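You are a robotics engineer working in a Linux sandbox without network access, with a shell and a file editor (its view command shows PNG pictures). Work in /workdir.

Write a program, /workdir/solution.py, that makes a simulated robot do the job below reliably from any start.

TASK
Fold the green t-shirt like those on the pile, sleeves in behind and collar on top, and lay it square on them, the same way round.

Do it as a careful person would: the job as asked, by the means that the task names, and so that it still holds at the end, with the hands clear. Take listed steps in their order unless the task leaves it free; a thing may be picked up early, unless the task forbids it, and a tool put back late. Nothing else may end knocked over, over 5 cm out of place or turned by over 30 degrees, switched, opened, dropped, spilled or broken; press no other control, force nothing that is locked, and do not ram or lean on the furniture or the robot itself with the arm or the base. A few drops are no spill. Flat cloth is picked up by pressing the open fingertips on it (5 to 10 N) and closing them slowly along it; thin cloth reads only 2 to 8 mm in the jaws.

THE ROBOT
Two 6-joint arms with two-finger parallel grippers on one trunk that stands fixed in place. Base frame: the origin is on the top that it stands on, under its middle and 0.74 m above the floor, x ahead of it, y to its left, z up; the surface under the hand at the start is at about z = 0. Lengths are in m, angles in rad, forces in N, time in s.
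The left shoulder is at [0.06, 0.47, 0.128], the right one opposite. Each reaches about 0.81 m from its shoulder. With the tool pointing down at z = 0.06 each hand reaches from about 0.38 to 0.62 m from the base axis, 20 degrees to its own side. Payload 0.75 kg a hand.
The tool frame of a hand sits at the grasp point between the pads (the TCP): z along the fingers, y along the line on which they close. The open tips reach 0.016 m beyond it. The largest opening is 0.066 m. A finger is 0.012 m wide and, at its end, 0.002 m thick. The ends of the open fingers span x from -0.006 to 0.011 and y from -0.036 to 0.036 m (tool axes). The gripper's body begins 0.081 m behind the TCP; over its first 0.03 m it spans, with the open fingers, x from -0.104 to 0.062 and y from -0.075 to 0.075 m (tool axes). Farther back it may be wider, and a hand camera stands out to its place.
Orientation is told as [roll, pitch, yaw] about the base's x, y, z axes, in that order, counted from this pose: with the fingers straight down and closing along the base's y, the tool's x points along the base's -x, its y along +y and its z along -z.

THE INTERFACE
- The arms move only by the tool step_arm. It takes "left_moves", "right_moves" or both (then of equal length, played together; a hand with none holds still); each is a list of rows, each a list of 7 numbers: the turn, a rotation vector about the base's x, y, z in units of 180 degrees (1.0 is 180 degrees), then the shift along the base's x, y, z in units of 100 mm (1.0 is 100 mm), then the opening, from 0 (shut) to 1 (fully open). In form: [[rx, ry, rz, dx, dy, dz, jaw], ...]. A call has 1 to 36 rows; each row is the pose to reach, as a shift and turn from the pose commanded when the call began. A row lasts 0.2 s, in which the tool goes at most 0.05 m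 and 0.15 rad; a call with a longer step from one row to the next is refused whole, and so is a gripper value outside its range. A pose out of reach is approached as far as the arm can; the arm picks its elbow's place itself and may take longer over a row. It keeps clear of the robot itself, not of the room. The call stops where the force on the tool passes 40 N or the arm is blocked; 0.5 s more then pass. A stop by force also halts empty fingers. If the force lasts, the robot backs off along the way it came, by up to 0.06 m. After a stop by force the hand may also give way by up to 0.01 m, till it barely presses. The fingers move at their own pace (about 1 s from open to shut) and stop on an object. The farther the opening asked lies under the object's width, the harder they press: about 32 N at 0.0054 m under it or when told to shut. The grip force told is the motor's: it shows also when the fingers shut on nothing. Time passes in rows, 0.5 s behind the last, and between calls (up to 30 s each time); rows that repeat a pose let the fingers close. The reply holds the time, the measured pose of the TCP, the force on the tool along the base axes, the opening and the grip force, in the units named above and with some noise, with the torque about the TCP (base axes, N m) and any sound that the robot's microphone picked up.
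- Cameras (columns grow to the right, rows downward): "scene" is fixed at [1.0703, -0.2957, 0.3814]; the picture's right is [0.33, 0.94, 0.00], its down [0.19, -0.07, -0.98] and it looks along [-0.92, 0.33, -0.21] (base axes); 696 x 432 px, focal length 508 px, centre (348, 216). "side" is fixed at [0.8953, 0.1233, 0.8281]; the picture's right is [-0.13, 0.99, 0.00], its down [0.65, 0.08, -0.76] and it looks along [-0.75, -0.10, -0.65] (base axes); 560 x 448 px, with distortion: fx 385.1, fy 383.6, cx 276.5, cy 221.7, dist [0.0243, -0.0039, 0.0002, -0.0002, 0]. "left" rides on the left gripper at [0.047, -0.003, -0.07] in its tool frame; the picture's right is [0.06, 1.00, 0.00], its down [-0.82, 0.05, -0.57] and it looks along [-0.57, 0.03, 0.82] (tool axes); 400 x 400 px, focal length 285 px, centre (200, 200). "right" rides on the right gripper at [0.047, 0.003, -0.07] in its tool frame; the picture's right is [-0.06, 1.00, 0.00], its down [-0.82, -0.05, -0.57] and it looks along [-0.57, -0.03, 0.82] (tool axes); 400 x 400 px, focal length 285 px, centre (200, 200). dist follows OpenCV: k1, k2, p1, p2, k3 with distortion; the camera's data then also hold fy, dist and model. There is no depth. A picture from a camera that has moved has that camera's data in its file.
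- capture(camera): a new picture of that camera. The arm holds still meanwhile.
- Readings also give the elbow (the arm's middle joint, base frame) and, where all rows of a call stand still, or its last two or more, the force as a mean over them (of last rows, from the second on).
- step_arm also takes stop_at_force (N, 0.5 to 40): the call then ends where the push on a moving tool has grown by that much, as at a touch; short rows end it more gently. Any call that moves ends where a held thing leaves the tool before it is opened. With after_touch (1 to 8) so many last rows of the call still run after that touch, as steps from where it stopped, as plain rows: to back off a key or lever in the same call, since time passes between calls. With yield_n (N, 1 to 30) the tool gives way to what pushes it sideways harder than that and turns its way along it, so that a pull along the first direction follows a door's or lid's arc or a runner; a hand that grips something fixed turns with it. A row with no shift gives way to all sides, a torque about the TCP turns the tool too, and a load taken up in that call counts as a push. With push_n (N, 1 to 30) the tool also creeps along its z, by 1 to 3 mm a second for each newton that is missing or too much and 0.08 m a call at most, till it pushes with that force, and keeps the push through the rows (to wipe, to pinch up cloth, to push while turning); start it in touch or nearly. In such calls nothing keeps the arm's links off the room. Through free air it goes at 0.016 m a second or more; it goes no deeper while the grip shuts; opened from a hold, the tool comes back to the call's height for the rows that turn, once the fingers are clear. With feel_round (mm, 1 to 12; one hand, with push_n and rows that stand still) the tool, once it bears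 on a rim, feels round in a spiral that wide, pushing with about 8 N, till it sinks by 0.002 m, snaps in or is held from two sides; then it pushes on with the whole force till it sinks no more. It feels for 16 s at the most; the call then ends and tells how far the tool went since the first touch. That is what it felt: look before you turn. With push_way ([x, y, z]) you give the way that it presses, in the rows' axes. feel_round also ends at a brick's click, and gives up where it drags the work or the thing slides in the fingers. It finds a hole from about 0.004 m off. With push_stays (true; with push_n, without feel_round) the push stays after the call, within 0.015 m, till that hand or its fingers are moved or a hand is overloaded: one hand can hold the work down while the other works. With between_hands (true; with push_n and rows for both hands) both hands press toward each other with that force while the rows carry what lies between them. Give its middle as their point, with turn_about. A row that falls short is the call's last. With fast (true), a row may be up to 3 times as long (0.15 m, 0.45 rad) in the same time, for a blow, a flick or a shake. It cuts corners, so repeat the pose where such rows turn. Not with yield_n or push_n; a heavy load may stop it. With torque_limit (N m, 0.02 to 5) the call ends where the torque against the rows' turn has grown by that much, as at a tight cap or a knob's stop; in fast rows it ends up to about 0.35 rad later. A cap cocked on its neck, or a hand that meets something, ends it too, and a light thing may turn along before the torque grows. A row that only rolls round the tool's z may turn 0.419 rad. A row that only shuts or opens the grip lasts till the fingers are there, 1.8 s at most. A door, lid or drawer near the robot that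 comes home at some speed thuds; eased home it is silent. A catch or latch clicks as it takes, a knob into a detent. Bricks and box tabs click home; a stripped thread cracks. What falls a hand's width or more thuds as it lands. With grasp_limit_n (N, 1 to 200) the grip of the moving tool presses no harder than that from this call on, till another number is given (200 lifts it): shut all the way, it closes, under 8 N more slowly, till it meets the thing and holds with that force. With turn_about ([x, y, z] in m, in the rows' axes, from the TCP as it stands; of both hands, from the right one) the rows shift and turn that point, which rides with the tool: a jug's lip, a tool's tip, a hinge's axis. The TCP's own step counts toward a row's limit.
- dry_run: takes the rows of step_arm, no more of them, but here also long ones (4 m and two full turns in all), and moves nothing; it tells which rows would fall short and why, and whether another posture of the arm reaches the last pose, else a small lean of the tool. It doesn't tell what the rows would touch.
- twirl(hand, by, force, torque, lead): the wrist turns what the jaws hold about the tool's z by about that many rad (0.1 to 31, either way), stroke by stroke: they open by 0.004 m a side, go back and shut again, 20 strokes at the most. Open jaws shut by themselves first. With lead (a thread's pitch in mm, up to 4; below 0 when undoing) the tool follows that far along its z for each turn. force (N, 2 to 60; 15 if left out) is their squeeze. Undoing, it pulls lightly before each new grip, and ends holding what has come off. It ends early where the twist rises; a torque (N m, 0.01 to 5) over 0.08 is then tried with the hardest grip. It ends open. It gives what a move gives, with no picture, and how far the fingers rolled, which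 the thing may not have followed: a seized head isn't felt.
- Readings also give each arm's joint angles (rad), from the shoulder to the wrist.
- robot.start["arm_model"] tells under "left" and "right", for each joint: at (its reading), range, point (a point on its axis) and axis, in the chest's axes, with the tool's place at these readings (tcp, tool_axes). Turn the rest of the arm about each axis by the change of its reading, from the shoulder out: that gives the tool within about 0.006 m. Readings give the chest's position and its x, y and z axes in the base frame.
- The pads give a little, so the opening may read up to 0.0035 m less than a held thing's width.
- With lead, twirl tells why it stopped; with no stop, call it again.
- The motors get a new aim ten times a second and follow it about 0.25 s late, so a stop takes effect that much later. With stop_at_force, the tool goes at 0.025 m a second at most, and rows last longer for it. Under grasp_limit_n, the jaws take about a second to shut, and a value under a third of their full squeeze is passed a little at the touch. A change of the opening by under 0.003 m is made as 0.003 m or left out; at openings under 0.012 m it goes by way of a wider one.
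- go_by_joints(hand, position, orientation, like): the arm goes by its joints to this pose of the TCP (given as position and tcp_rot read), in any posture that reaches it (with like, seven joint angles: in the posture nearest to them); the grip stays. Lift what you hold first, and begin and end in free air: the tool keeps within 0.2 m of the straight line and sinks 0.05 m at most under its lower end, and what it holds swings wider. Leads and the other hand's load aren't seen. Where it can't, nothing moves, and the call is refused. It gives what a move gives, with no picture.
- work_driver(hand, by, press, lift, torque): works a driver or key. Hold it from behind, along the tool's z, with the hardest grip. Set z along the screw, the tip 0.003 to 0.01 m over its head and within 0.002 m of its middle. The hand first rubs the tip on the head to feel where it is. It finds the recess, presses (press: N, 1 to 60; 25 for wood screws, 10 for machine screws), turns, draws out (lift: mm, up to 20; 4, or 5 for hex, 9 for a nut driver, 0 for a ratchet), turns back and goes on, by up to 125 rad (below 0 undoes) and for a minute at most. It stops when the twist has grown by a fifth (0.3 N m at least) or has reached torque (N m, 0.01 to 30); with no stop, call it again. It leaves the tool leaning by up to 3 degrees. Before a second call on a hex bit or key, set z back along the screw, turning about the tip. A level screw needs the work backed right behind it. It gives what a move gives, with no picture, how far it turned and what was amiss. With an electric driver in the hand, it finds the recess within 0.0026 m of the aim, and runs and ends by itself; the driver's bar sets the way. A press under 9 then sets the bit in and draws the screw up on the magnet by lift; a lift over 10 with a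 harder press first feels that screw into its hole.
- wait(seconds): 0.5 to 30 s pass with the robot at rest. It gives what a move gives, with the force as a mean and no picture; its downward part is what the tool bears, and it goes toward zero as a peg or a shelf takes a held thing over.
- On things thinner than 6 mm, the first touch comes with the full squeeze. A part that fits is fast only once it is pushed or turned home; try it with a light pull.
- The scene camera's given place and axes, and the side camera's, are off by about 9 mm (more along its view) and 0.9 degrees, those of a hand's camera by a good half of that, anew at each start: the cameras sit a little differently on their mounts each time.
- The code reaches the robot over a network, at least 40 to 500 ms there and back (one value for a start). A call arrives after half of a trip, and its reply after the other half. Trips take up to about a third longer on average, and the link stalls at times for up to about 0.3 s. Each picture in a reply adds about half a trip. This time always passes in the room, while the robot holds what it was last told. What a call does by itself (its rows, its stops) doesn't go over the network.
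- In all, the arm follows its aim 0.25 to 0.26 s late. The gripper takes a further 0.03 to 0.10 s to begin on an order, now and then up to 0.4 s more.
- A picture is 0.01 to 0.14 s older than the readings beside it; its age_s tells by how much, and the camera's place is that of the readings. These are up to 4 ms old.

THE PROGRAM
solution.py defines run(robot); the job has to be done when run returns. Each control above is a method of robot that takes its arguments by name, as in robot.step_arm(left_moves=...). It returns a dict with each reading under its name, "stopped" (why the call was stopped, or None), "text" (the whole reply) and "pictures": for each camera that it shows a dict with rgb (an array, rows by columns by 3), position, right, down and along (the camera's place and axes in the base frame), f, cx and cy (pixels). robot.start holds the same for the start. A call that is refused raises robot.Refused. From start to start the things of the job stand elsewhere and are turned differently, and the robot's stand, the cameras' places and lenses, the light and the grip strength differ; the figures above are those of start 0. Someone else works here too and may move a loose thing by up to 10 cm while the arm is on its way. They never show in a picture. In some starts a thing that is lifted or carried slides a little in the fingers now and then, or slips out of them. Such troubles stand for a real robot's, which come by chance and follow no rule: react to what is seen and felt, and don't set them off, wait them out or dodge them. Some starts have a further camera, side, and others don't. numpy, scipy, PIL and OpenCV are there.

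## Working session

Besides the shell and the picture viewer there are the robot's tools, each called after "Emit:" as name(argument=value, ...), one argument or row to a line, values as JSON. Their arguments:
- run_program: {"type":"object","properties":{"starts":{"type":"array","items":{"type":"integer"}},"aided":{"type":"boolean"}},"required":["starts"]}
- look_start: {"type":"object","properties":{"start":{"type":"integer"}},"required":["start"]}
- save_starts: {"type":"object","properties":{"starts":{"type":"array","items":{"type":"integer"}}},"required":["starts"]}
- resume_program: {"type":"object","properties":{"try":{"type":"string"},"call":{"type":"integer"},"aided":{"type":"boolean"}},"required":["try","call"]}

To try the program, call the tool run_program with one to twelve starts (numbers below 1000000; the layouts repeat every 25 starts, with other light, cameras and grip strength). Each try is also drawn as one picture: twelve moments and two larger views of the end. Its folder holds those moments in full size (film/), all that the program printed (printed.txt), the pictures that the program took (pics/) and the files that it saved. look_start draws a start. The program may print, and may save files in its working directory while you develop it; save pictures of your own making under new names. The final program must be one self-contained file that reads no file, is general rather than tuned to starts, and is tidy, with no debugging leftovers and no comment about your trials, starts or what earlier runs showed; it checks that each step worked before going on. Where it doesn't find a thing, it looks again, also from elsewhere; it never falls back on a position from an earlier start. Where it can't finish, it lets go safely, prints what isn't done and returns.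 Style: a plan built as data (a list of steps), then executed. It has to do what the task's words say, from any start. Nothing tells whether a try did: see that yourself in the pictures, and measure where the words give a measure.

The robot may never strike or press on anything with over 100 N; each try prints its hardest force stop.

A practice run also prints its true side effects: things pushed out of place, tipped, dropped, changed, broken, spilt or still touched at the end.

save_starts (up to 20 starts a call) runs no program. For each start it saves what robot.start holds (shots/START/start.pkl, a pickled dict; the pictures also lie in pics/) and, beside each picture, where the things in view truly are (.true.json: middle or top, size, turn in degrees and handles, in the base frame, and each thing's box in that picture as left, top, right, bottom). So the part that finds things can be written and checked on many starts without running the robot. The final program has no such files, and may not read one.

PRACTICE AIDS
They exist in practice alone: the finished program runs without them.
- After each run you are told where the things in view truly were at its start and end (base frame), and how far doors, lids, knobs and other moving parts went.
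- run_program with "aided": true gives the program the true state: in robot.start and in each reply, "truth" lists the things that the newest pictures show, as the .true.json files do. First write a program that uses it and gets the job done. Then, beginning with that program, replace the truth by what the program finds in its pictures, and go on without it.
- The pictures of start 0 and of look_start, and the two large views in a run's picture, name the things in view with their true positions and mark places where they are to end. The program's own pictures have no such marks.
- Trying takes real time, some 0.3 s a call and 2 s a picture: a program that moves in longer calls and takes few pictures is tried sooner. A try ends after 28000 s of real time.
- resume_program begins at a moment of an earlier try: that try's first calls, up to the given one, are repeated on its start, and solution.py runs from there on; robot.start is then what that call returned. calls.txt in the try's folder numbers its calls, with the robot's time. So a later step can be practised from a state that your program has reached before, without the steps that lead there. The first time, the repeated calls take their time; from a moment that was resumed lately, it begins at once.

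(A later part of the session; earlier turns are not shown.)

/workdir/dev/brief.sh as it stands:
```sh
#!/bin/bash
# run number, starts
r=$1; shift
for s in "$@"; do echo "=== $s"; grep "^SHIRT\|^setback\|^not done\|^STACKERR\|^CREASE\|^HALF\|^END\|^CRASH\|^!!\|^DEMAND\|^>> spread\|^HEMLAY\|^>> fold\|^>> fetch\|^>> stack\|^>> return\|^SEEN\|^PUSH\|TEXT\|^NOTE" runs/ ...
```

```bash
cd /workdir && cat src/a_kin.py src/b_cam.py
```

```text
import heapq
import itertools
import math
import re
from collections import namedtuple

import cv2
import numpy as np
from scipy import ndimage
from scipy.interpolate import interp1d
from scipy.optimize import least_squares
from scipy.spatial.transform import Rotation

# ---------------------------------------------------------------- kinematics

HANDS = ("left", "right")
SIDE = {"left": 1.0, "right": -1.0}
SHOULDER = {h: np.array([0.06, 0.47 * SIDE[h], 0.128]) for h in HANDS}
JOINT_SIGNS = {"left": np.array([-1, 1, 1, -1, 1, -1]), "right": np.ones(6)}
UPPER_ARM, ELBOW_SET, FOREARM, WRIST_TO_TCP = 0.3059, 0.1974, 0.3, 0.2
JOINT_LOW = np.array([-3.0, -1.75, 0.2, -2.9, 0.25, -2.97])
JOINT_HIGH = np.array([3.0, 1.19, 2.9, 2.9, 2.15, 2.97])
FINGERS_DOWN = np.diag([-1.0, 1.0, -1.0])
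CAMERA_IN_TOOL, CAMERA_TILT = np.array([0.047, 0.0, -0.07]), 0.609
TIP, MAX_GAP, STRETCHED = 0.016, 0.066, 0.596


class Trouble(Exception):
    """A step did not work out."""


class Miss(Trouble):
    """A pinch caught nothing; the cloth still lies as it did."""


def turn(vector):
    return Rotation.from_rotvec(vector).as_matrix()


def turn_of(matrix):
    return Rotation.from_matrix(matrix).as_rotvec()


def rot_y(a):
    c, s = math.cos(a), math.sin(a)
    return np.array([[c, 0, s], [0, 1, 0], [-s, 0, c]])


def rot_z(a):
    c, s = math.cos(a), math.sin(a)
    return np.array([[c, -s, 0], [s, c, 0], [0, 0, 1]])


def wrap(a):
    return (a + math.pi) % (2 * math.pi) - math.pi


def norm(v):
    return float(np.linalg.norm(v))


def unit(v):
    return np.asarray(v, float) / max(norm(v), 1e-9)


def heading(v):
    return math.atan2(v[1], v[0])


def towards(a):
    return np.array([math.cos(a), math.sin(a)])


def left_of(v):
    return np.array([-v[1], v[0]])


def axes_2d(angle):
    """Rows: the way of this heading, and the way to its left."""
    return np.array([towards(angle), left_of(towards(angle))])


def at(xy, z):
    return np.array([xy[0], xy[1], z])


def forward(hand, q):
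    """Tool position and axes at these joint angles."""
    waist = rot_z(q[0])
    forearm = waist @ rot_y(q[1] + q[2])
    axes = forearm @ rot_z(q[3]) @ rot_y(q[4]) @ rot_z(q[5])
    elbow = SHOULDER[hand] + UPPER_ARM * (waist @ rot_y(q[1] + ELBOW_SET))[:, 2]
    return elbow + FOREARM * forearm[:, 2] + WRIST_TO_TCP * axes[:, 2], axes


def inverse(hand, position, axes):
    """Joint angles for a tool pose; the arm is taken as stretched where the pose is too far."""
    w = position - WRIST_TO_TCP * axes[:, 2] - SHOULDER[hand]
    d = np.clip(norm(w), 0.05, UPPER_ARM + FOREARM - 1e-6)
    lean = math.atan2(norm(w[:2]), w[2])
    upper = lean - math.acos((UPPER_ARM ** 2 + d * d - FOREARM ** 2) / (2 * UPPER_ARM * d))
    fore = lean + math.acos((FOREARM ** 2 + d * d - UPPER_ARM ** 2) / (2 * FOREARM * d))
    m = (rot_z(heading(w)) @ rot_y(fore)).T @ axes
    return np.array([heading(w), upper - ELBOW_SET, fore - upper + ELBOW_SET, math.atan2(m[1, 2], m[0, 2]),
                     math.acos(np.clip(m[2, 2], -1, 1)), math.atan2(m[2, 1], -m[2, 0])])


def within_limits(q):
    return bool(np.all(q > JOINT_LOW) and np.all(q < JOINT_HIGH)) and q[2] > 0.55


def outward(hand, position):
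    return heading(position[:2] - SHOULDER[hand][:2])


# A pose is one vector: the TCP's place, the lean of the fingers (the way that they point off
# the plumb line, in rad), the yaw (at 0 the jaws close along y) and the opening in m.
Z, LEAN, YAW, GAP = 2, slice(3, 5), 5, 6


def axes_of(pose):
    return turn([pose[4], -pose[3], 0.0]) @ rot_z(pose[YAW]) @ FINGERS_DOWN


def pose_of(hand, position, axes, gap):
    lean = unit(axes[:2, 2]) * math.acos(np.clip(-axes[2, 2], -1, 1))
    yaw = heading((turn([-lean[1], lean[0], 0.0]) @ axes @ FINGERS_DOWN)[:, 0])
    out = outward(hand, position)
    return np.r_[position, lean, out + wrap(yaw - out), gap]


def changed(pose, xy=None, z=None, gap=None):
    pose = pose.copy()
    for index, value in ((slice(0, 2), xy), (Z, z), (GAP, gap)):
        if value is not None:
            pose[index] = value
    return pose


def reachable(hand, pose):
    clear_of_base = norm(pose[:2] - SHOULDER[hand][:2]) > 0.19
    return clear_of_base and within_limits(inverse(hand, pose[:3], axes_of(pose)))


def fitted(hand, pose):
    """The pose, with the fingers leaning away from the shoulder as much more as it takes to get there;
    where no lean is enough, it is drawn in toward the shoulder. The yaw is kept within the wrist's range."""
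    pose = pose.copy()
    leans = pose[LEAN] + np.arange(0.0, 1.7, 0.01)[:, None] * towards(outward(hand, pose))
    angles = np.linalg.norm(leans, axis=1, keepdims=True)
    fingers = np.hstack([leans * np.sinc(angles / math.pi), -np.cos(angles)])
    for _ in range(60):
        wrists = pose[:3] - WRIST_TO_TCP * fingers - SHOULDER[hand]
        far, level = np.linalg.norm(wrists, axis=1), np.linalg.norm(wrists[:, :2], axis=1)
        fore = np.arctan2(level, wrists[:, 2]) + np.arccos(
            np.clip((FOREARM ** 2 + far ** 2 - UPPER_ARM ** 2) / (2 * FOREARM * far), -1, 1))
        bend = np.arccos(np.clip(np.sin(fore) * (wrists[:, :2] * fingers[:, :2]).sum(1) / level
                                 + np.cos(fore) * fingers[:, 2], -1, 1))
        good = (far < STRETCHED) & (bend < JOINT_HIGH[4])
        if good.any():
            pose[LEAN] = leans[good.argmax()]
            break
        pose[:3] -= 0.005 * unit(pose[:3] - SHOULDER[hand])
    plain = np.r_[pose[:YAW], outward(hand, pose), 0.0]
    middle = plain[YAW] + inverse(hand, pose[:3], axes_of(plain))[5]
    pose[YAW] = np.clip(pose[YAW], middle - JOINT_HIGH[5], middle + JOINT_HIGH[5])
    return pose


def fingertips(tip, lean, yaw, gap=0.0):
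    """The pose that has the middle between the fingertips at `tip`."""
    pose = np.r_[tip, lean, yaw, gap]
    pose[:3] -= TIP * axes_of(pose)[:, 2]
    return pose


def tip_of(pose):
    return pose[:3] + TIP * axes_of(pose)[:, 2]


def nearest_yaw(yaw, near):
    """The jaws look the same after half a turn."""
    return yaw + math.pi * round((near - yaw) / math.pi)


def looking(hand, camera, target, roll, tilt=CAMERA_TILT):
    """A pose that aims the hand's camera from there at the target, with the wrist near that roll; or None.
    A larger tilt puts the target lower in the picture, where the fingers are farther apart."""
    along = unit(at(target, 0.0) - camera)
    s, c = math.sin(tilt), math.cos(tilt)
    options = []
    for angle in np.radians(np.arange(0, 360, 6)):
        down = at(towards(angle), 0.0)
        down = unit(down - along * (along @ down))
        z, x = c * along - s * down, -s * along - c * down
        axes = np.column_stack([x, np.cross(z, x), z])
        position = camera - axes @ CAMERA_IN_TOOL
        q = inverse(hand, position, axes)
        pose = pose_of(hand, position, axes, MAX_GAP)
        if within_limits(q) and abs(q[3]) < 1.4 and (pose[YAW] - outward(hand, position)) * q[5] < 1.0:
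            options.append((abs(q[5] - roll), pose))
    return min(options, key=lambda option: option[0])[1] if options else None


# ------------------------------------------------- hand cameras, calibration

# How far an arm may be off: six joint zeros, then the camera mount's turn and shift.
ERROR_SCALE = np.array([0.02, 0.008, 0.008, 0.06, 0.025, 0.05, 0.008, 0.008, 0.008, 0.004, 0.004, 0.004])
# What the open fingers hide in a hand camera's picture, as shares of its size.
FINGER_OUTLINES = ([(0, 0.4), (0.27, 0.325), (0.3, 0.42), (0.13, 1), (0, 1)],
                   [(1, 0.4), (0.7, 0.32), (0.68, 0.42), (0.87, 1), (1, 1)])


class View:
    """A hand camera's picture and where it was taken from."""

    def __init__(self, hand, picture, joints):
        self.hand, self.joints, self.rgb = hand, joints, np.asarray(picture["rgb"])
        self.focal, self.centre = picture["f"], np.array([picture["cx"], picture["cy"]]) - 0.5
        tool, tool_axes = forward(hand, joints)
        self.mount = tool_axes.T @ (np.asarray(picture["position"]) - tool)
        self.mount_axes = tool_axes.T @ np.column_stack([picture[k] for k in ("right", "down", "along")])
        self.clear = np.full(self.rgb.shape[:2], 255, np.uint8)
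        for outline in FINGER_OUTLINES:
            cv2.fillPoly(self.clear, [np.int32(np.array(outline) * self.clear.shape[::-1])], 0)
        self.correct(np.zeros(12))

    def correct(self, error):
        tool, tool_axes = forward(self.hand, self.joints + error[:6])
        self.position = tool + tool_axes @ (self.mount + error[9:])
        self.axes = tool_axes @ turn(error[6:9]) @ self.mount_axes
        return self

    def project(self, points):
        local = (points - self.position) @ self.axes
        depth = local[..., 2:]
        return np.where(depth > 0.02, self.centre + self.focal * local[..., :2] / np.maximum(depth, 0.02), -99.0)

    def rays(self, pixels):
        """Directions of these pixels in the camera's own axes."""
        d = np.column_stack([(pixels - self.centre) / self.focal, np.ones(len(pixels))])
        return d / np.linalg.norm(d, axis=1, keepdims=True)


class Grid:
    """A raster on a level plane, seen from above: x grows to the right, y with the row."""

    def __init__(self, low, high, cell):
        self.low, self.cell = np.array(low, float), cell
        self.xy = np.stack(np.meshgrid(np.arange(low[0], high[0], cell), np.arange(low[1], high[1], cell)), -1)
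        self.shape = self.xy.shape[:2]

    def points(self, z):
        return np.dstack([self.xy, np.full(self.shape, z)])

    def metres(self, pixels):
        return self.low + np.asarray(pixels, float) * self.cell

    def pixels(self, xy):
        return (np.asarray(xy) - self.low) / self.cell

    def warp(self, view, z):
        """The picture laid on the plane at height z, and where it shows anything of it."""
        uv = view.project(self.points(z)).astype(np.float32)
        return (cv2.remap(view.rgb, uv, None, cv2.INTER_LINEAR, borderMode=cv2.BORDER_REPLICATE),
                cv2.remap(view.clear, uv, None, cv2.INTER_NEAREST) > 0)


def landmarks(view, grid, z=0.03):
    """Upright SIFT features of the picture as seen from above: places, rays and descriptors."""
    rgb, seen = grid.warp(view, z)
    seen &= np.linalg.norm(grid.points(z) - view.position, axis=-1) < 0.85
    grey = np.uint8(255 * (cv2.cvtColor(rgb, cv2.COLOR_RGB2GRAY) / 255) ** 0.7)
    grey = cv2.GaussianBlur(grey, (0, 0), 1.0)
    sift = cv2.SIFT_create(nfeatures=900, contrastThreshold=0.018)
    found = sift.detect(grey, cv2.erode(np.uint8(seen), np.ones((9, 9), np.uint8)))
    found = list({(round(k.pt[0]), round(k.pt[1])): k for k in found if k.size > 3.5}.values())
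    if len(found) < 6:
        return None
    for k in found:
        k.angle = 0
    found, described = sift.compute(grey, found)
    xy = grid.metres([k.pt for k in found])
    rays = view.rays(view.project(np.column_stack([xy, np.full(len(xy), z)])))
    return xy, rays, np.sqrt(described / (described.sum(1, keepdims=True) + 1e-6))


def pair_up(first, second):
    """Rays to the features that two pictures share."""
    (xy1, rays1, words1), (xy2, rays2, words2) = first, second
    cost = np.sqrt(np.maximum(0, 2 - 2 * words1 @ words2.T))
    cost[np.linalg.norm(xy1[:, None] - xy2[None], axis=-1) > 0.17] = 2
    best, own = cost.argmin(1), np.arange(len(xy1))
    two = np.partition(cost, 1, axis=1)
    good = (two[:, 0] < 0.75 * two[:, 1]) & (two[:, 0] < 0.42) & (cost.argmin(0)[best] == own)
    a, b = own[good], best[good]
    if len(a) >= 6:
        affine, agree = cv2.estimateAffine2D(xy1[a] * 1000, xy2[b] * 1000, ransacReprojThreshold=9)
        if affine is not None and agree.sum() >= 6:
            return np.hstack([rays1[a], rays2[b]])[agree[:, 0] > 0]
    return np.zeros((0, 6))


def calibrate(views):
    """Each arm's errors, from making the rays to shared features meet; also how many rays do meet per arm."""
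    grid = Grid((-0.15, -0.72), (0.8, 0.72), 0.0014)
    marks = [landmarks(view, grid) for view in views]
    pairs = [(i, j, *rays) for i, j in itertools.combinations(range(len(views)), 2)
             if marks[i] and marks[j] for rays in pair_up(marks[i], marks[j])]
    if len(pairs) < 30:
        return {hand: np.zeros(12) for hand in HANDS}, 0
    pairs = np.array(pairs)
    first, second = pairs[:, 0].astype(int), pairs[:, 1].astype(int)

    def errors(x):
        return dict(zip(HANDS, x.reshape(2, 12) * ERROR_SCALE))

    def misses(x):
        error = errors(x)
        axes = np.array([view.correct(error[view.hand]).axes for view in views])
        places = np.array([view.position for view in views])
        a = np.einsum("nij,nj->ni", axes[first], pairs[:, 2:5])
        b = np.einsum("nij,nj->ni", axes[second], pairs[:, 5:8])
        base = places[second] - places[first]
        scale = np.sqrt((np.cross(base, a) ** 2).sum(1) + (np.cross(base, b) ** 2).sum(1)) + 1e-6
        return (base * np.cross(a, b)).sum(1) / scale * views[0].focal

    def softened(x, pixels):
        miss = misses(x)
        return np.r_[np.sign(miss) * pixels * np.sqrt(np.log1p((miss / pixels) ** 2)), 2.0 * x]

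    x = np.zeros(24)
    for pixels in (8.0, 3.0, 1.0):
        x = least_squares(softened, x, args=(pixels,), diff_step=None, ftol=1e-4, max_nfev=30).x
    met = np.abs(misses(x)) < 1.5
    hands = np.array([view.hand for view in views])
    return errors(x), min(int((met & ((hands[first] == h) | (hands[second] == h))).sum()) for h in HANDS)
```

```bash
cd /workdir && for s in 114 100 118; do echo "=== $s"; awk '/^>> fetch_pile/{p=1} p' runs/026_start$s/log.txt | grep -B3 -A4 "TEXT.*force\|TEXT.*stop" | cut -c1-260 | head -60; done
```

```text
=== 114
  #121 [1298s t=218.6] rows=3 {} | r [0.2709, -0.5232, 0.032] F[1.0, -0.5, 2.0] gap 0.0659
       off(mm) r [ 0. -1.  5.] aim [ 0.274 -0.517  0.029 -0.001  0.35   1.573  0.066]
  #122 [1328s t=221.5] rows=23 {} | r [0.2713, -0.3881, 0.0287] F[-1.1, 1.2, -0.3] gap 0.0659
      TEXT ['stopped in row 12 (right hand): the force on the tool passed its limit at 40 N (the readings are from after the stop); the commanded pose is now the m']
      ENDED 12
       off(mm) r [ -11. -185.    2.] aim [ 0.283 -0.199  0.029  0.077  0.341  1.349  0.066]
  #123 [1343s t=223.2] rows=5 {} | r [0.2667, -0.4246, 0.1816] F[-0.9, 0.0, -2.2] gap 0.0659
       off(mm) r [ 2.  3. -5.] aim [ 0.265 -0.418  0.19   0.039  0.34   1.482  0.066]
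--
  #395 [5535s t=785.0] rows=3 {} | r [0.302, -0.5146, 0.034] F[1.1, -0.2, 2.5] gap 0.0659
       off(mm) r [ 1. -0.  8.] aim [ 0.304 -0.51   0.029  0.014  0.35   1.529  0.066]
  #396 [5553s t=787.8] rows=29 {} | r [0.3179, -0.3931, 0.0284] F[1.5, 0.7, -0.4] gap 0.0659
      TEXT ['stopped in row 11 (right hand): the force on the tool passed its limit at 40 N (the readings are from after the stop); the commanded pose is now the m']
      ENDED 11
       off(mm) r [ -17. -290.    2.] aim [ 0.337 -0.1    0.029 -0.032  0.349  1.662  0.066]
  #397 [5563s t=789.4] rows=5 {} | r [0.3212, -0.4328, 0.1807] F[0.4, -0.3, -1.8] gap 0.0659
       off(mm) r [-1. -1. -6.] aim [ 0.322 -0.425  0.19   0.01   0.349  1.549  0.066]
--
  #405 [5620s t=799.0] rows=2 {} | r [0.3177, -0.4209, 0.0306] F[0.6, 0.5, 1.9] gap 0.0659
       off(mm) r [-1.  0.  4.] aim [ 0.32  -0.418  0.029  0.005  0.35   1.557  0.066]
  #406 [5628s t=800.6] rows=23 {} | r [0.3223, -0.3736, 0.0296] F[-0.8, -0.4, 0.2] gap 0.0659
      TEXT ['stopped in row 6 (right hand): the force on the tool passed its limit at 40 N (the readings are from after the stop); the commanded pose is now the me']
      ENDED 6
       off(mm) r [ -14. -271.    3.] aim [ 0.338 -0.1    0.029 -0.032  0.349  1.662  0.066]
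  #407 [5636s t=802.2] rows=5 {} | r [0.3271, -0.4117, 0.1775] F[0.6, 0.2, -2.1] gap 0.0659
       off(mm) r [ 0.  1. -9.] aim [ 0.327 -0.406  0.19   0.006  0.346  1.547  0.066]
--
  #415 [5686s t=811.9] rows=2 {} | r [0.321, -0.4032, 0.0298] F[1.5, 0.0, 1.3] gap 0.0659
       off(mm) r [ 0. -0.  3.] aim [ 0.322 -0.4    0.029 -0.001  0.35   1.575  0.066]
  #416 [5697s t=813.6] rows=16 {} | r [0.3238, -0.3415, 0.0264] F[1.0, -0.4, 0.6] gap 0.0659
      TEXT ['stopped in row 6 (right hand): the force on the tool passed its limit at 40 N (the readings are from after the stop); the commanded pose is now the me']
      ENDED 6
       off(mm) r [ -12. -240.   -1.] aim [ 0.337 -0.1    0.029 -0.032  0.349  1.662  0.066]
  #417 [5706s t=815.1] rows=5 {} | r [0.328, -0.3811, 0.1816] F[0.1, -0.1, -1.8] gap 0.0659
       off(mm) r [-1. -0. -6.] aim [ 0.328 -0.375  0.19  -0.001  0.342  1.56   0.066]
--
  #425 [5771s t=824.6] rows=2 {} | r [0.3246, -0.3717, 0.0309] F[1.2, 0.2, 1.5] gap 0.0659
       off(mm) r [-1. -2.  4.] aim [ 0.326 -0.367  0.029 -0.017  0.35   1.618  0.066]
  #426 [5783s t=826.4] rows=14 {} | r [0.3266, -0.2881, 0.0281] F[2.4, 1.9, -0.7] gap 0.0659
      TEXT ['stopped in row 7 (right hand): the force on the tool passed its limit at 40 N (the readings are from after the stop); the commanded pose is now the me']
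      ENDED 7
       off(mm) r [  -6. -187.    1.] aim [ 0.333 -0.1    0.029 -0.032  0.349  1.662  0.066]
  #427 [5792s t=828.0] rows=5 {} | r [0.3312, -0.3279, 0.1827] F[-0.1, 0.0, -1.5] gap 0.0659
       off(mm) r [-1. -1. -5.] aim [ 0.331 -0.322  0.19  -0.024  0.338  1.616  0.066]
--
  #433 [5831s t=836.1] rows=2 {} | r [0.3289, -0.3193, 0.0303] F[0.1, 1.0, 1.7] gap 0.0659
       off(mm) r [-1. -2.  3.] aim [ 0.331 -0.316  0.029 -0.026  0.349  1.644  0.066]
  #434 [5841s t=838.1] rows=12 {} | r [0.3294, -0.2333, 0.0273] F[0.5, 0.7, -0.1] gap 0.0659
      TEXT ['stopped in row 7 (right hand): the force on the tool passed its limit at 40 N (the readings are from after the stop); the commanded pose is now the me']
      ENDED 7
       off(mm) r [  -1. -133.   -0.] aim [ 0.332 -0.1    0.029 -0.032  0.349  1.662  0.066]
  #435 [5849s t=839.6] rows=5 {} | r [0.3385, -0.2721, 0.181] F[0.4, -0.9, -2.2] gap 0.0659
       off(mm) r [ 2. -0. -7.] aim [ 0.334 -0.269  0.19  -0.034  0.348  1.63   0.066]
--
  #441 [5892s t=847.7] rows=2 {} | r [0.3362, -0.2665, 0.0331] F[0.2, -0.4, 1.7] gap 0.0659
       off(mm) r [-4. -3.  6.] aim [ 0.341 -0.263  0.029 -0.035  0.348  1.671  0.066]
  #442 [5903s t=849.6] rows=10 {} | r [0.3333, -0.1828, 0.0297] F[1.2, 0.1, -0.9] gap 0.0659
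      TEXT ['stopped in row 7 (right hand): the force on the tool passed its limit at 40 N (the readings are from after the stop); the commanded pose is now the me']
      ENDED 7
       off(mm) r [  2. -84.   2.] aim [ 0.332 -0.1    0.029 -0.032  0.349  1.662  0.066]
=== 100
  #174 [2754s t=373.4] rows=2 {} | l [0.3056, 0.6215, 0.0346] F[0.0, 0.1, 1.2] gap 0.066
       off(mm) l [-0. -0.  5.] aim [ 0.297  0.621  0.029  0.022 -0.349 -1.508  0.066]
  #175 [2803s t=377.8] rows=35 {} | l [0.3166, 0.3794, 0.033] F[0.7, 0.7, -0.1] gap 0.066
      TEXT ['stopped in row 19 (left hand): the force on the tool passed its limit at 40 N (the readings are from after the stop); the commanded pose is now the me']
      ENDED 19
       off(mm) l [-13. 282.   2.] aim [ 0.322  0.1    0.029  0.032 -0.349 -1.48   0.066]
  #176 [2820s t=379.6] rows=5 {} | l [0.3119, 0.4089, 0.1872] F[-0.1, -1.2, -2.3] gap 0.066
       off(mm) l [-1. -2. -6.] aim [ 0.307  0.417  0.19   0.035 -0.334 -1.486  0.066]
--
  #284 [5107s t=634.6] rows=2 {} | r [0.3804, -0.1039, 0.036] F[1.2, 0.7, 1.8] gap 0.0638
       off(mm) r [-1. -1.  0.] aim [ 0.37  -0.105  0.028 -0.135  0.533  1.819  0.066]
  #285 [5120s t=637.1] rows=15 {} | r [0.3556, 0.0227, 0.0339] F[4.2, 5.6, 2.6] gap 0.066
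      TEXT ['stopped in row 10 (right hand): the force on the tool passed its limit at 40 N (the readings are from after the stop); the commanded pose is now the m']
      ENDED 10
       off(mm) r [  39. -133.   -0.] aim [ 0.307  0.155  0.028 -0.035  0.549  1.635  0.066]
  #286 [5122s t=639.1] rows=5 {} | r [0.3527, -0.0104, 0.1878] F[1.2, 0.0, -1.6] gap 0.066
       off(mm) r [  2.  -0. -11.] aim [ 0.348 -0.013  0.19  -0.071  0.542  1.696  0.066]
=== 118
  #202 [2994s t=475.6] rows=2 {} | r [0.3382, -0.5716, 0.0327] F[0.2, 0.1, 1.7] gap 0.0658
       off(mm) r [-1.  0.  5.] aim [ 0.339 -0.569  0.029 -0.023  0.349  1.636  0.066]
  #203 [3037s t=480.1] rows=32 {} | r [0.3395, -0.3342, 0.0306] F[1.4, 0.8, -0.5] gap 0.0658
      TEXT ['stopped in row 19 (right hand): the force on the tool passed its limit at 40 N (the readings are from after the stop); the commanded pose is now the m']
      ENDED 19
       off(mm) r [   5. -233.    2.] aim [ 0.334 -0.1    0.029 -0.032  0.349  1.662  0.066]
  #204 [3052s t=482.0] rows=5 {} | r [0.3428, -0.3705, 0.1815] F[-0.3, -0.1, -2.2] gap 0.0658
       off(mm) r [-1. -0. -7.] aim [ 0.342 -0.368  0.19  -0.017  0.345  1.631  0.066]
--
  #212 [3163s t=494.2] rows=2 {} | r [0.3408, -0.3674, 0.0319] F[1.1, -0.8, 0.8] gap 0.0658
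       off(mm) r [-0. -2.  4.] aim [ 0.34  -0.364  0.029 -0.041  0.348  1.688  0.066]
  #213 [3185s t=496.8] rows=14 {} | r [0.3388, -0.2559, 0.0304] F[2.5, 0.9, -1.4] gap 0.0658
      TEXT ['stopped in row 9 (right hand): the force on the tool passed its limit at 40 N (the readings are from after the stop); the commanded pose is now the me']
      ENDED 9
       off(mm) r [   8. -155.    2.] aim [ 0.329 -0.1    0.029 -0.032  0.349  1.662  0.066]
  #214 [3202s t=498.6] rows=5 {} | r [0.342, -0.2928, 0.1821] F[-0.5, -0.6, -3.0] gap 0.0658
       off(mm) r [-1. -1. -7.] aim [ 0.341 -0.291  0.19  -0.029  0.341  1.65   0.066]
```

```bash
cd /workdir && dev/brief.sh 26 100 102 103 106 107 109 111 113 114 115 118 | grep -v "^SHIRT\|^>> spread\|^HEMLAY\|CREASE" | cut -c1-150
```

```text
=== 100
SEEN [0.305 0.486 3.196] area 0.0352
>> fold_in_half
>> fold_sides
HALF L 0.234 [ 0.425  0.033 -0.012] edges [0.159 0.155 0.202 0.198] top [-0.03  -0.016] bee [-0.145  0.004]
>> fetch_pile
SEEN [0.304 0.486 3.204] area 0.0359
      TEXT ['stopped in row 19 (left hand): the force on the tool passed its limit at 40 N (the readings are from after the stop); the commanded pose 
PUSH left lean 0.35 [0.297 0.621] [0.322 0.1  ]
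SEEN [0.321 0.272 3.259] area 0.0357
PUSH left lean 0.35 [0.313 0.407] [0.329 0.1  ]
SEEN [0.347 0.008 3.294] area 0.0365
>> stack
STACKERR False 0.013 [12. 12. -5.  3. -4. -4.  8. 19.] bee [-0.008 -0.002] beyond 0.019
STACKERR False 0.015 [-14. -14.  19.  37.   6.   6. -10.  -4.] bee [-0.045 -0.015] beyond 0.040
STACKERR False 0.017 [-1. -1.  6. 23. -4. -4. -4.  4.] bee [-0.031 -0.018] beyond 0.024
STACKERR False 0.019 [-8. -8.  5. 24.  4.  4. -3.  2.] bee [-0.032 -0.029] beyond 0.024
STACKERR False 0.02 [ 12.  12.  -3.  12.   2.   2. -13.  -5.] bee [-0.021 -0.035] beyond 0.017
STACKERR False 0.021 [-5. -5.  3. 14.  0.  0.  2. 24.] bee [-0.024 -0.04 ] beyond 0.024
STACKERR False 0.022 [ 12.  12.   0.  27.   0.   0. -15.  -6.] bee [-0.014 -0.041] beyond 0.027
!! stack Trouble('the shirt does not lie square on the pile')
setback in 'lay the shirt on the pile': the shirt does not lie square on the pile
SEEN [0.346 0.031 3.39 ] area 0.0363
      TEXT ['stopped in row 10 (right hand): the force on the tool passed its limit at 40 N (the readings are from after the stop); the commanded pose
PUSH right lean 0.54 [ 0.37  -0.105] [0.307 0.155]
SEEN [0.33  0.131 3.232] area 0.0360
PUSH left lean 0.15 [ 0.34  -0.001] [0.311 0.39 ]
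SEEN [0.314 0.491 3.143] area 0.0361
setback in 'lay the shirt flat, face up': the time is up
not done: lay the shirt flat, face up
not done: fold its lower half behind
not done: fold its sides and sleeves behind
not done: slide the pile between the arms
not done: lay the shirt on the pile
not done: slide the pile back to its place
not done: take the hands clear
END 748.6 5585.391854047775
=== 102
SEEN [ 0.288 -0.378  0.004] area 0.0355
>> fold_in_half
>> fold_sides
HALF L 0.223 [ 0.415 -0.03   0.026] edges [0.161 0.161 0.203 0.189] top [-0.02  -0.015] bee [-0.147  0.001]
>> fetch_pile
SEEN [ 0.287 -0.381  0.056] area 0.0360
      TEXT ['stopped in row 16 (right hand): the force on the tool passed its limit at 40 N (the readings are from after the stop); the commanded pose
PUSH right lean 0.34 [ 0.284 -0.516] [ 0.276 -0.198]
SEEN [ 0.283 -0.214 -0.072] area 0.0354
PUSH right lean 0.35 [ 0.264 -0.348] [ 0.273 -0.171]
SEEN [ 0.306 -0.073 -0.114] area 0.0357
PUSH right lean 0.34 [ 0.31 -0.21] [ 0.344 -0.084]
SEEN [0.315 0.014 0.117] area 0.0357
>> stack
STACKERR False 0.013 [-17. -17.   2.  20.  11.  11.   4.  -7.] bee [-0.044  0.016] beyond 0.023
STACKERR True 0.015 [-8. -8. -5. 13. -1. -1.  6.  4.] bee [-0.035  0.01 ] beyond 0.016
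STACKERR True 0.022 [ -3. -12.  -7.  13.  -7.  -2.   7.   5.] bee [-0.037  0.006] beyond 0.016
>> return_pile
SEEN [0.309 0.007 0.065] area 0.0415
PUSH left lean 0.35 [0.3   0.141] [ 0.317 -0.123]
SEEN [ 0.324 -0.215  0.012] area 0.0415
PUSH right lean 0.35 [ 0.329 -0.08 ] [ 0.313 -0.265]
SEEN [ 0.321 -0.362 -0.022] area 0.0417
END 501.4 3511.7447402477264
=== 103
SEEN [ 0.314  0.486 -3.144] area 0.0357
>> fold_in_half
>> fold_sides
HALF L 0.219 [ 0.206 -0.039  3.135] edges [0.168 0.164 0.207 0.193] top [-0.015 -0.015] bee [-0.153 -0.001]
>> fetch_pile
SEEN [ 0.314  0.488 -3.074] area 0.0367
      TEXT ['stopped in row 14 (left hand): the force on the tool passed its limit at 40 N (the readings are from after the stop); the commanded pose 
PUSH left lean 0.35 [0.308 0.623] [0.325 0.1  ]
SEEN [0.336 0.346 3.32 ] area 0.0364
PUSH left lean 0.32 [0.334 0.482] [0.375 0.208]
SEEN [0.327 0.118 2.993] area 0.0367
PUSH left lean 0.34 [0.317 0.256] [0.29  0.097]
SEEN [0.327 0.004 3.294] area 0.0369
>> stack
STACKERR False 0.013 [-15. -15.  -3.  13.  -4.  -4.  12.  14.] bee [-0.053 -0.012] beyond 0.019
STACKERR False 0.015 [-27. -27.   2.  25.   6.   6.   2.   9.] bee [-0.061 -0.034] beyond 0.026
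      TEXT ['right hand out of reach, approached as far as the arm can: row 10 (row 10: joint 5 at its end (1 is at the shoulder); short by 0.008 m an
STACKERR False 0.017 [-12. -12.  -7.  18.  -9.  -9.   4.  16.] bee [-0.048 -0.031] beyond 0.018
STACKERR False 0.019 [-9. -9.  1. 20.  1.  1. -5. 10.] bee [-0.032 -0.052] beyond 0.024
STACKERR False 0.02 [ 16.  16.   8.  14.  15.  15. -26. -44.] bee [-0.015 -0.072] beyond 0.040
STACKERR False 0.021 [ 26.  26.   1.  31.   5.   5. -10. -19.] bee [-0.008 -0.05 ] beyond 0.051
STACKERR False 0.022 [ 23.  23.   8.   7. -16. -16.  18.  19.] bee [ 0.01  -0.042] beyond 0.053
!! stack Trouble('the shirt does not lie square on the pile')
setback in 'lay the shirt on the pile': the shirt does not lie square on the pile
SEEN [0.328 0.024 3.276] area 0.0368
PUSH right lean 0.35 [ 0.346 -0.11 ] [0.315 0.123]
SEEN [0.306 0.216 3.267] area 0.0366
PUSH left lean 0.34 [0.309 0.08 ] [0.295 0.388]
SEEN [ 0.302  0.488 -3.197] area 0.0368
!! spread_by_ends Miss('the fingers shut on nothing')
!! spread_by_ends Trouble('found no two ends of the shirt')
setback in 'lay the shirt flat, face up': the time is up
not done: lay the shirt flat, face up
not done: fold its lower half behind
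not done: fold its sides and sleeves behind
not done: slide the pile between the arms
not done: lay the shirt on the pile
not done: slide the pile back to its place
not done: take the hands clear
END 799.6 5138.690081357956
=== 106
SEEN [0.554 0.407 2.388] area 0.0364
>> fold_in_half
>> fold_sides
HALF L 0.223 [0.415 0.029 0.048] edges [0.175 0.166 0.184 0.174] top [-0.01  -0.033] bee [-0.133  0.007]
>> fetch_pile
SEEN [0.556 0.406 2.405] area 0.0365
PUSH left lean 0.05 [0.627 0.518] [0.579 0.472]
SEEN [0.537 0.372 2.555] area 0.0367
PUSH left lean 0.05 [0.628 0.468] [0.579 0.383]
SEEN [0.5   0.308 2.526] area 0.0364
!! fetch_pile Trouble('found no way to slide the pile')
setback in 'slide the pile between the arms': found no way to slide the pile
>> fetch_pile
SEEN [0.499 0.309 2.509] area 0.0365
!! fetch_pile Trouble('found no way to slide the pile')
setback in 'slide the pile between the arms': found no way to slide the pile
>> fetch_pile
SEEN [0.499 0.309 2.535] area 0.0364
!! fetch_pile Trouble('found no way to slide the pile')
setback in 'slide the pile between the arms': found no way to slide the pile
>> fetch_pile
SEEN [0.499 0.309 2.535] area 0.0363
!! fetch_pile Trouble('found no way to slide the pile')
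setback in 'slide the pile between the arms': found no way to slide the pile
SEEN [0.499 0.309 2.509] area 0.0363
PUSH left lean 0.35 [0.417 0.201] [0.487 0.324]
SEEN [0.562 0.384 2.388] area 0.0372
PUSH left lean 0.05 [0.626 0.503] [0.574 0.458]
SEEN [0.54  0.351 2.524] area 0.0368
PUSH left lean 0.05 [0.624 0.451] [0.588 0.397]
SEEN [0.52  0.317 2.544] area 0.0366
PUSH left lean 0.35 [0.449 0.202] [0.512 0.312]
SEEN [0.563 0.39  2.476] area 0.0364
not done: slide the pile between the arms
not done: lay the shirt on the pile
not done: slide the pile back to its place
not done: take the hands clear
END 474.7 3153.3561227321625
=== 107
SEEN [ 0.338 -0.437  0.002] area 0.0359
>> fold_in_half
>> fold_sides
HALF L 0.218 [ 0.41  -0.021  0.085] edges [0.162 0.173 0.192 0.205] top [-0.01  -0.026] bee [-0.155 -0.001]
>> fetch_pile
SEEN [ 0.337 -0.437  0.028] area 0.0367
PUSH right lean 0.35 [ 0.338 -0.572] [ 0.337 -0.1  ]
SEEN [ 0.34  -0.007  0.082] area 0.0364
>> stack
STACKERR False 0.013 [-21. -21.  -3.  11.   0.   0.  15.   6.] bee [-0.054  0.011] beyond 0.015
STACKERR False 0.015 [-22. -22.  -3.  15.   4.   4.  13.   1.] bee [-0.053  0.021] beyond 0.017
STACKERR False 0.017 [-18. -18. -13.   9.   3.   3.   2.   8.] bee [-0.046  0.032] beyond 0.013
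STACKERR False 0.019 [-30. -30. -10.  16.   1.   1.  -7.   4.] bee [-0.045  0.045] beyond 0.016
STACKERR False 0.02 [-27. -27. -20.   8.   2.   2. -10.   9.] bee [-0.034  0.051] beyond 0.009
STACKERR False 0.021 [-27. -27. -20.  20.  -2.  -2. -12.   1.] bee [-0.028  0.055] beyond 0.021
STACKERR False 0.022 [-16. -16. -23.  14.  -8.  -8. -12.   1.] bee [-0.024  0.054] beyond 0.019
!! stack Trouble('the shirt does not lie square on the pile')
setback in 'lay the shirt on the pile': the shirt does not lie square on the pile
SEEN [0.343 0.002 0.135] area 0.0363
PUSH left lean 0.54 [0.334 0.14 ] [ 0.368 -0.126]
SEEN [ 0.349 -0.217 -0.093] area 0.0365
PUSH right lean 0.35 [ 0.356 -0.082] [ 0.329 -0.338]
SEEN [ 0.342 -0.438 -0.015] area 0.0370
!! spread_by_ends Miss('the fingers shut on nothing')
!! spread_by_ends Miss('the fingers shut on nothing')
setback in 'lay the shirt flat, face up': the time is up
not done: lay the shirt flat, face up
not done: fold its lower half behind
not done: fold its sides and sleeves behind
not done: slide the pile between the arms
not done: lay the shirt on the pile
not done: slide the pile back to its place
not done: take the hands clear
END 769.2 5658.057436704636
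=== 109
SEEN [0.551 0.407 2.378] area 0.0364
>> fold_in_half
>> fold_sides
HALF L 0.226 [0.409 0.048 0.053] edges [0.161 0.158 0.178 0.212] top [-0.02  -0.022] bee [-0.153  0.006]
>> fetch_pile
SEEN [0.556 0.408 2.404] area 0.0360
PUSH left lean 0.05 [0.627 0.52 ] [0.579 0.473]
SEEN [0.538 0.373 2.545] area 0.0361
PUSH left lean 0.05 [0.63  0.468] [0.558 0.348]
SEEN [0.471 0.279 2.444] area 0.0362
!! fetch_pile Trouble('found no way to slide the pile')
setback in 'slide the pile between the arms': found no way to slide the pile
>> fetch_pile
SEEN [0.47  0.279 2.444] area 0.0361
PUSH left lean 0.30 [0.41  0.153] [0.572 0.358]
SEEN [0.547 0.437 2.96 ] area 0.0355
PUSH left lean 0.35 [0.512 0.306] [0.526 0.401]
SEEN [0.561 0.51  2.956] area 0.0355
PUSH left lean 0.05 [0.608 0.634] [0.589 0.495]
SEEN [0.536 0.401 2.863] area 0.0361
PUSH left lean 0.35 [0.465 0.281] [0.483 0.382]
SEEN [0.561 0.452 2.651] area 0.0364
PUSH left lean 0.05 [0.613 0.572] [0.581 0.515]
SEEN [0.545 0.415 2.728] area 0.0362
PUSH left lean 0.04 [0.629 0.52 ] [0.538 0.312]
SEEN [0.435 0.27  2.304] area 0.0363
PUSH left lean 0.35 [0.528 0.367] [0.479 0.325]
SEEN [0.407 0.244 2.372] area 0.0363
PUSH left lean 0.23 [0.472 0.368] [0.267 0.096]
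SEEN [0.331 0.002 3.32 ] area 0.0359
>> stack
STACKERR True 0.013 [ 1.  1. -2.  9.  3.  3.  1. 10.] bee [-0.037 -0.005] beyond 0.010
STACKERR True 0.022 [ 2. -2. -2.  9.  6.  4.  4. 10.] bee [-0.037 -0.006] beyond 0.010
>> return_pile
SEEN [ 0.336 -0.001  3.363] area 0.0441
PUSH right lean 0.36 [ 0.331 -0.142] [0.285 0.15 ]
SEEN [0.371 0.217 2.658] area 0.0437
PUSH left lean 0.34 [0.288 0.108] [0.463 0.359]
SEEN [0.539 0.422 2.378] area 0.0435
END 699.1 3530.044736146927
=== 111
SEEN [0.41  0.482 3.172] area 0.0354
>> fold_in_half
>> fold_sides
HALF L 0.222 [ 0.208 -0.048 -3.113] edges [0.159 0.179 0.208 0.234] top [-0.017 -0.015] bee [-0.156 -0.007]
>> fetch_pile
SEEN [0.413 0.483 3.154] area 0.0361
PUSH left lean 0.34 [0.401 0.618] [0.407 0.35 ]
SEEN [0.445 0.254 3.425] area 0.0361
PUSH left lean 0.05 [0.59  0.296] [0.422 0.247]
SEEN [0.307 0.21  3.486] area 0.0360
      TEXT ['stopped in row 11 (left hand): the force on the tool passed its limit at 40 N (the readings are from after the stop); the commanded pose 
PUSH left lean 0.34 [0.285 0.346] [0.346 0.102]
SEEN [0.343 0.089 3.407] area 0.0363
!! fetch_pile Trouble('found no way to slide the pile')
setback in 'slide the pile between the arms': found no way to slide the pile
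>> fetch_pile
SEEN [0.342 0.089 3.425] area 0.0364
PUSH right lean 0.35 [ 0.38  -0.041] [0.362 0.022]
SEEN [0.338 0.113 3.398] area 0.0362
PUSH left lean 0.35 [0.335 0.251] [0.367 0.117]
SEEN [0.353 0.017 3.276] area 0.0366
>> stack
STACKERR False 0.013 [ -3.  -3.  -7. -10.   2.   2.  10.  13.] bee [-0.034 -0.019] beyond 0.017
STACKERR False 0.015 [-25. -25.   1.  13.  11.  11.   2.  14.] bee [-0.051 -0.037] beyond 0.017
STACKERR False 0.017 [-21. -21.  -3.  14.  -3.  -3.  -4.   1.] bee [-0.048 -0.035] beyond 0.015
STACKERR False 0.019 [-19. -19. -15.   6.  -2.  -2.  -7.  13.] bee [-0.037 -0.05 ] beyond 0.013
STACKERR False 0.02 [-21. -21. -16.   9.   1.   1. -13.   5.] bee [-0.032 -0.06 ] beyond 0.011
STACKERR False 0.021 [  2.   2. -29.   1.  -2.  -2. -31. -11.] bee [-0.023 -0.059] beyond 0.029
STACKERR False 0.022 [  7.   7.  -4.  40.  -5.  -5. -24.  20.] bee [-0.02 -0.07] beyond 0.040
!! stack Trouble('the shirt does not lie square on the pile')
setback in 'lay the shirt on the pile': the shirt does not lie square on the pile
SEEN [0.348 0.039 3.259] area 0.0359
PUSH left lean 0.35 [0.193 0.03 ] [0.287 0.046]
SEEN [0.411 0.047 3.281] area 0.0363
PUSH right lean 0.54 [ 0.42  -0.091] [0.389 0.114]
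SEEN [0.405 0.215 3.057] area 0.0362
PUSH left lean 0.35 [0.399 0.08 ] [0.419 0.383]
SEEN [0.412 0.483 3.137] area 0.0367
setback in 'lay the shirt flat, face up': the time is up
not done: lay the shirt flat, face up
not done: fold its lower half behind
not done: fold its sides and sleeves behind
not done: slide the pile between the arms
not done: lay the shirt on the pile
not done: slide the pile back to its place
not done: take the hands clear
END 755.5 5505.739228248596
=== 113
SEEN [ 0.539 -0.425  0.796] area 0.0366
>> fold_in_half
>> fold_sides
HALF L 0.228 [ 0.423 -0.05  -0.048] edges [0.149 0.148 0.193 0.219] top [-0.03  -0.019] bee [-0.154  0.006]
>> fetch_pile
SEEN [ 0.542 -0.427  0.813] area 0.0362
PUSH right lean 0.05 [ 0.621 -0.533] [ 0.514 -0.442]
SEEN [ 0.464 -0.345  0.721] area 0.0365
PUSH right lean 0.28 [ 0.538 -0.46 ] [ 0.305 -0.116]
SEEN [ 0.333 -0.013  0.1  ] area 0.0368
>> stack
STACKERR False 0.013 [-4. -4.  5. 16.  6.  6. 14.  2.] bee [-0.047  0.016] beyond 0.017
STACKERR False 0.015 [-6. -6.  1. 23. 11. 11.  2.  2.] bee [-0.046  0.021] beyond 0.023
STACKERR True 0.017 [ 4.  4. -7.  8. -5. -5. -3.  4.] bee [-0.038  0.013] beyond 0.010
STACKERR True 0.022 [ 7.  6. -9.  6. -3. -6. -4.  5.] bee [-0.036  0.013] beyond 0.010
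>> return_pile
SEEN [ 0.334 -0.018  0.065] area 0.0422
PUSH left lean 0.50 [0.302 0.118] [ 0.328 -0.159]
SEEN [ 0.403 -0.235  0.426] area 0.0419
PUSH right lean 0.32 [ 0.329 -0.121] [ 0.455 -0.373]
SEEN [ 0.552 -0.432  0.77 ] area 0.0416
END 400.8 2974.379984140396
=== 114
SEEN [ 0.287 -0.38   0.002] area 0.0352
>> fold_in_half
>> fold_sides
HALF L 0.222 [ 0.408 -0.023  0.064] edges [0.152 0.157 0.18  0.171] top [-0.018 -0.02 ] bee [-0.146  0.006]
>> fetch_pile
SEEN [ 0.284 -0.382  0.002] area 0.0356
      TEXT ['stopped in row 12 (right hand): the force on the tool passed its limit at 40 N (the readings are from after the stop); the commanded pose
PUSH right lean 0.34 [ 0.274 -0.517] [ 0.283 -0.199]
SEEN [ 0.291 -0.278 -0.047] area 0.0351
PUSH right lean 0.35 [ 0.28  -0.412] [ 0.321 -0.1  ]
SEEN [ 0.312 -0.003  0.126] area 0.0352
>> stack
STACKERR False 0.013 [-24. -24.   3.  25.   4.   4.   3.  -5.] bee [-0.052  0.017] beyond 0.029
STACKERR False 0.015 [-21. -21.  -7.  16.   4.   4.  -6.  16.] bee [-0.044  0.018] beyond 0.018
STACKERR False 0.017 [-12. -12. -18.   2.  -2.  -2.  -3.  14.] bee [-0.033  0.02 ] beyond 0.014
STACKERR False 0.019 [-19. -19. -13.   6.  -1.  -1.  -4.  22.] bee [-0.037  0.03 ] beyond 0.022
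STACKERR False 0.02 [-17. -17. -17.  16.   7.   7.  -6.  13.] bee [-0.031  0.041] beyond 0.016
STACKERR False 0.021 [ -9.  -9. -23.  16.  -2.  -2.  -7.   3.] bee [-0.025  0.038] beyond 0.017
STACKERR False 0.022 [-15. -15. -33. -20.   0.   0. -20.  12.] bee [-0.021  0.048] beyond 0.019
!! stack Trouble('the shirt does not lie square on the pile')
setback in 'lay the shirt on the pile': the shirt does not lie square on the pile
SEEN [0.313 0.    0.152] area 0.0350
PUSH left lean 0.44 [0.302 0.137] [ 0.34  -0.128]
SEEN [ 0.325 -0.209 -0.049] area 0.0355
PUSH right lean 0.35 [ 0.336 -0.074] [ 0.31  -0.273]
SEEN [ 0.312 -0.375 -0.024] area 0.0361
!! spread_by_ends Miss('the fingers shut on nothing')
!! spread_by_ends Miss('the fingers shut on nothing')
>> fold_in_half
>> fold_sides
HALF L 0.233 [ 0.423 -0.024  0.068] edges [0.148 0.155 0.175 0.191] top [-0.03  -0.011] bee [-0.139 -0.003]
>> fetch_pile
SEEN [ 0.312 -0.375 -0.041] area 0.0360
      TEXT ['stopped in row 11 (right hand): the force on the tool passed its limit at 40 N (the readings are from after the stop); the commanded pose
PUSH right lean 0.35 [ 0.304 -0.51 ] [ 0.337 -0.1  ]
SEEN [ 0.323 -0.283 -0.014] area 0.0355
      TEXT ['stopped in row 6 (right hand): the force on the tool passed its limit at 40 N (the readings are from after the stop); the commanded pose 
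PUSH right lean 0.35 [ 0.32  -0.418] [ 0.338 -0.1  ]
SEEN [ 0.324 -0.265  0.004] area 0.0354
      TEXT ['stopped in row 6 (right hand): the force on the tool passed its limit at 40 N (the readings are from after the stop); the commanded pose 
PUSH right lean 0.35 [ 0.322 -0.4  ] [ 0.337 -0.1  ]
SEEN [ 0.326 -0.232  0.047] area 0.0353
      TEXT ['stopped in row 7 (right hand): the force on the tool passed its limit at 40 N (the readings are from after the stop); the commanded pose 
PUSH right lean 0.35 [ 0.326 -0.367] [ 0.333 -0.1  ]
SEEN [ 0.328 -0.18   0.074] area 0.0352
      TEXT ['stopped in row 7 (right hand): the force on the tool passed its limit at 40 N (the readings are from after the stop); the commanded pose 
PUSH right lean 0.35 [ 0.331 -0.316] [ 0.332 -0.1  ]
SEEN [ 0.334 -0.128  0.1  ] area 0.0351
      TEXT ['stopped in row 7 (right hand): the force on the tool passed its limit at 40 N (the readings are from after the stop); the commanded pose 
PUSH right lean 0.35 [ 0.341 -0.263] [ 0.332 -0.1  ]
SEEN [ 0.336 -0.081  0.126] area 0.0351
PUSH right lean 0.34 [ 0.382 -0.211] [ 0.373 -0.087]
SEEN [ 0.319 -0.009  0.3  ] area 0.0357
>> stack
setback in 'lay the shirt on the pile': the time is up
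SEEN [ 0.319 -0.009  0.326] area 0.0354
PUSH left lean 0.42 [0.297 0.127] [ 0.374 -0.107]
SEEN [ 0.354 -0.185 -0.069] area 0.0353
PUSH right lean 0.35 [ 0.372 -0.051] [ 0.335 -0.275]
SEEN [ 0.333 -0.378 -0.015] area 0.0362
PUSH right lean 0.35 [ 0.488 -0.38 ] [ 0.423 -0.379]
SEEN [ 0.292 -0.368 -0.033] area 0.0362
PUSH right lean 0.35 [ 0.287 -0.503] [ 0.29  -0.408]
SEEN [ 0.292 -0.31   0.011] area 0.0354
PUSH right lean 0.35 [ 0.27  -0.175] [ 0.276 -0.286]
SEEN [ 0.304 -0.381  0.081] area 0.0355
not done: lay the shirt on the pile
not done: slide the pile back to its place
not done: take the hands clear
END 941.2 6076.216453075409
=== 115
SEEN [ 0.537 -0.416  0.806] area 0.0364
>> fold_in_half
>> fold_sides
HALF L 0.222 [ 0.414 -0.031  0.024] edges [0.157 0.163 0.195 0.203] top [-0.016 -0.026] bee [-0.144  0.   ]
>> fetch_pile
SEEN [ 0.542 -0.417  0.849] area 0.0358
PUSH right lean 0.05 [ 0.617 -0.53 ] [ 0.533 -0.47 ]
SEEN [ 0.491 -0.37   0.742] area 0.0360
PUSH right lean 0.33 [ 0.575 -0.476] [ 0.294 -0.113]
SEEN [ 0.276 -0.016  0.459] area 0.0358
PUSH right lean 0.35 [ 0.138 -0.086] [ 0.212 -0.06 ]
SEEN [0.306 0.003 0.509] area 0.0359
>> stack
STACKERR False 0.013 [-19. -19.  -1.  16.   2.   2.  -1. -21.] bee [-0.045  0.01 ] beyond 0.016
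STACKERR False 0.015 [-27. -27.  -3.   7.   3.   3.   7.  12.] bee [-0.048  0.018] beyond 0.013
STACKERR False 0.017 [-16. -16. -15.  -0.   2.   2.   2.  27.] bee [-0.033  0.021] beyond 0.027
STACKERR False 0.019 [-16. -16. -14.  11.   1.   1.   1.   1.] bee [-0.033  0.021] beyond 0.011
STACKERR False 0.02 [ -8.  -8. -19.   0.  -1.  -1.  -4.  19.] bee [-0.028  0.027] beyond 0.021
STACKERR False 0.021 [-10. -10. -15.   4.  -1.  -1. -14.   2.] bee [-0.026  0.031] beyond 0.018
setback in 'lay the shirt on the pile': the time is up
SEEN [0.307 0.005 0.509] area 0.0393
      TEXT ['stopped in row 10 (left hand): the force on the tool passed its limit at 40 N (the readings are from after the stop); the commanded pose 
PUSH left lean 0.35 [0.241 0.123] [ 0.37  -0.108]
SEEN [ 0.361 -0.089  0.509] area 0.0393
PUSH right lean 0.15 [0.3   0.028] [ 0.48  -0.343]
SEEN [ 0.566 -0.4    0.788] area 0.0395
not done: lay the shirt on the pile
not done: slide the pile back to its place
not done: take the hands clear
END 813.9 5343.964958429337
=== 118
SEEN [ 0.335 -0.432  0.066] area 0.0355
>> fold_in_half
>> fold_sides
HALF L 0.228 [ 0.414 -0.031  0.039] edges [0.161 0.157 0.201 0.205] top [-0.022 -0.024] bee [-0.149  0.011]
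>> fetch_pile
SEEN [ 0.336 -0.434  0.066] area 0.0362
      TEXT ['stopped in row 19 (right hand): the force on the tool passed its limit at 40 N (the readings are from after the stop); the commanded pose
PUSH right lean 0.35 [ 0.339 -0.569] [ 0.334 -0.1  ]
SEEN [ 0.334 -0.229  0.117] area 0.0359
      TEXT ['stopped in row 9 (right hand): the force on the tool passed its limit at 40 N (the readings are from after the stop); the commanded pose 
PUSH right lean 0.35 [ 0.34  -0.364] [ 0.329 -0.1  ]
SEEN [ 0.335 -0.148  0.126] area 0.0362
PUSH right lean 0.34 [ 0.362 -0.281] [ 0.355 -0.107]
SEEN [ 0.321 -0.021  0.317] area 0.0362
>> stack
STACKERR False 0.013 [-8. -8.  0. 12.  1.  1. 15.  5.] bee [-0.043  0.017] beyond 0.016
STACKERR False 0.015 [-16. -16.  -2.  16.   7.   7.   1.  13.] bee [-0.045  0.026] beyond 0.017
STACKERR False 0.017 [ -5.  -5. -10.  12.  -3.  -3.  -1.   8.] bee [-0.035  0.023] beyond 0.018
STACKERR False 0.019 [-12. -12.  -9.  19.  -0.  -0.  -3.   9.] bee [-0.037  0.031] beyond 0.023
STACKERR False 0.02 [ -9.  -9. -12.   6.  -0.  -0. -17.   8.] bee [-0.032  0.035] beyond 0.011
STACKERR False 0.021 [ -2.  -2. -16.   0.  -5.  -5. -17.   8.] bee [-0.027  0.035] beyond 0.015
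STACKERR False 0.022 [ -9.  -9. -14.   9.   5.   5.  -9.   2.] bee [-0.027  0.049] beyond 0.016
!! stack Trouble('the shirt does not lie square on the pile')
setback in 'lay the shirt on the pile': the shirt does not lie square on the pile
SEEN [ 0.322 -0.015  0.326] area 0.0356
PUSH left lean 0.42 [0.3   0.121] [ 0.377 -0.113]
SEEN [ 0.343 -0.199 -0.077] area 0.0361
PUSH right lean 0.35 [ 0.348 -0.064] [ 0.324 -0.335]
SEEN [ 0.345 -0.432  0.066] area 0.0362
setback in 'lay the shirt flat, face up': the time is up
not done: lay the shirt flat, face up
not done: fold its lower half behind
not done: fold its sides and sleeves behind
not done: slide the pile between the arms
not done: lay the shirt on the pile
not done: slide the pile back to its place
not done: take the hands clear
END 769.5 5114.253715515137
```

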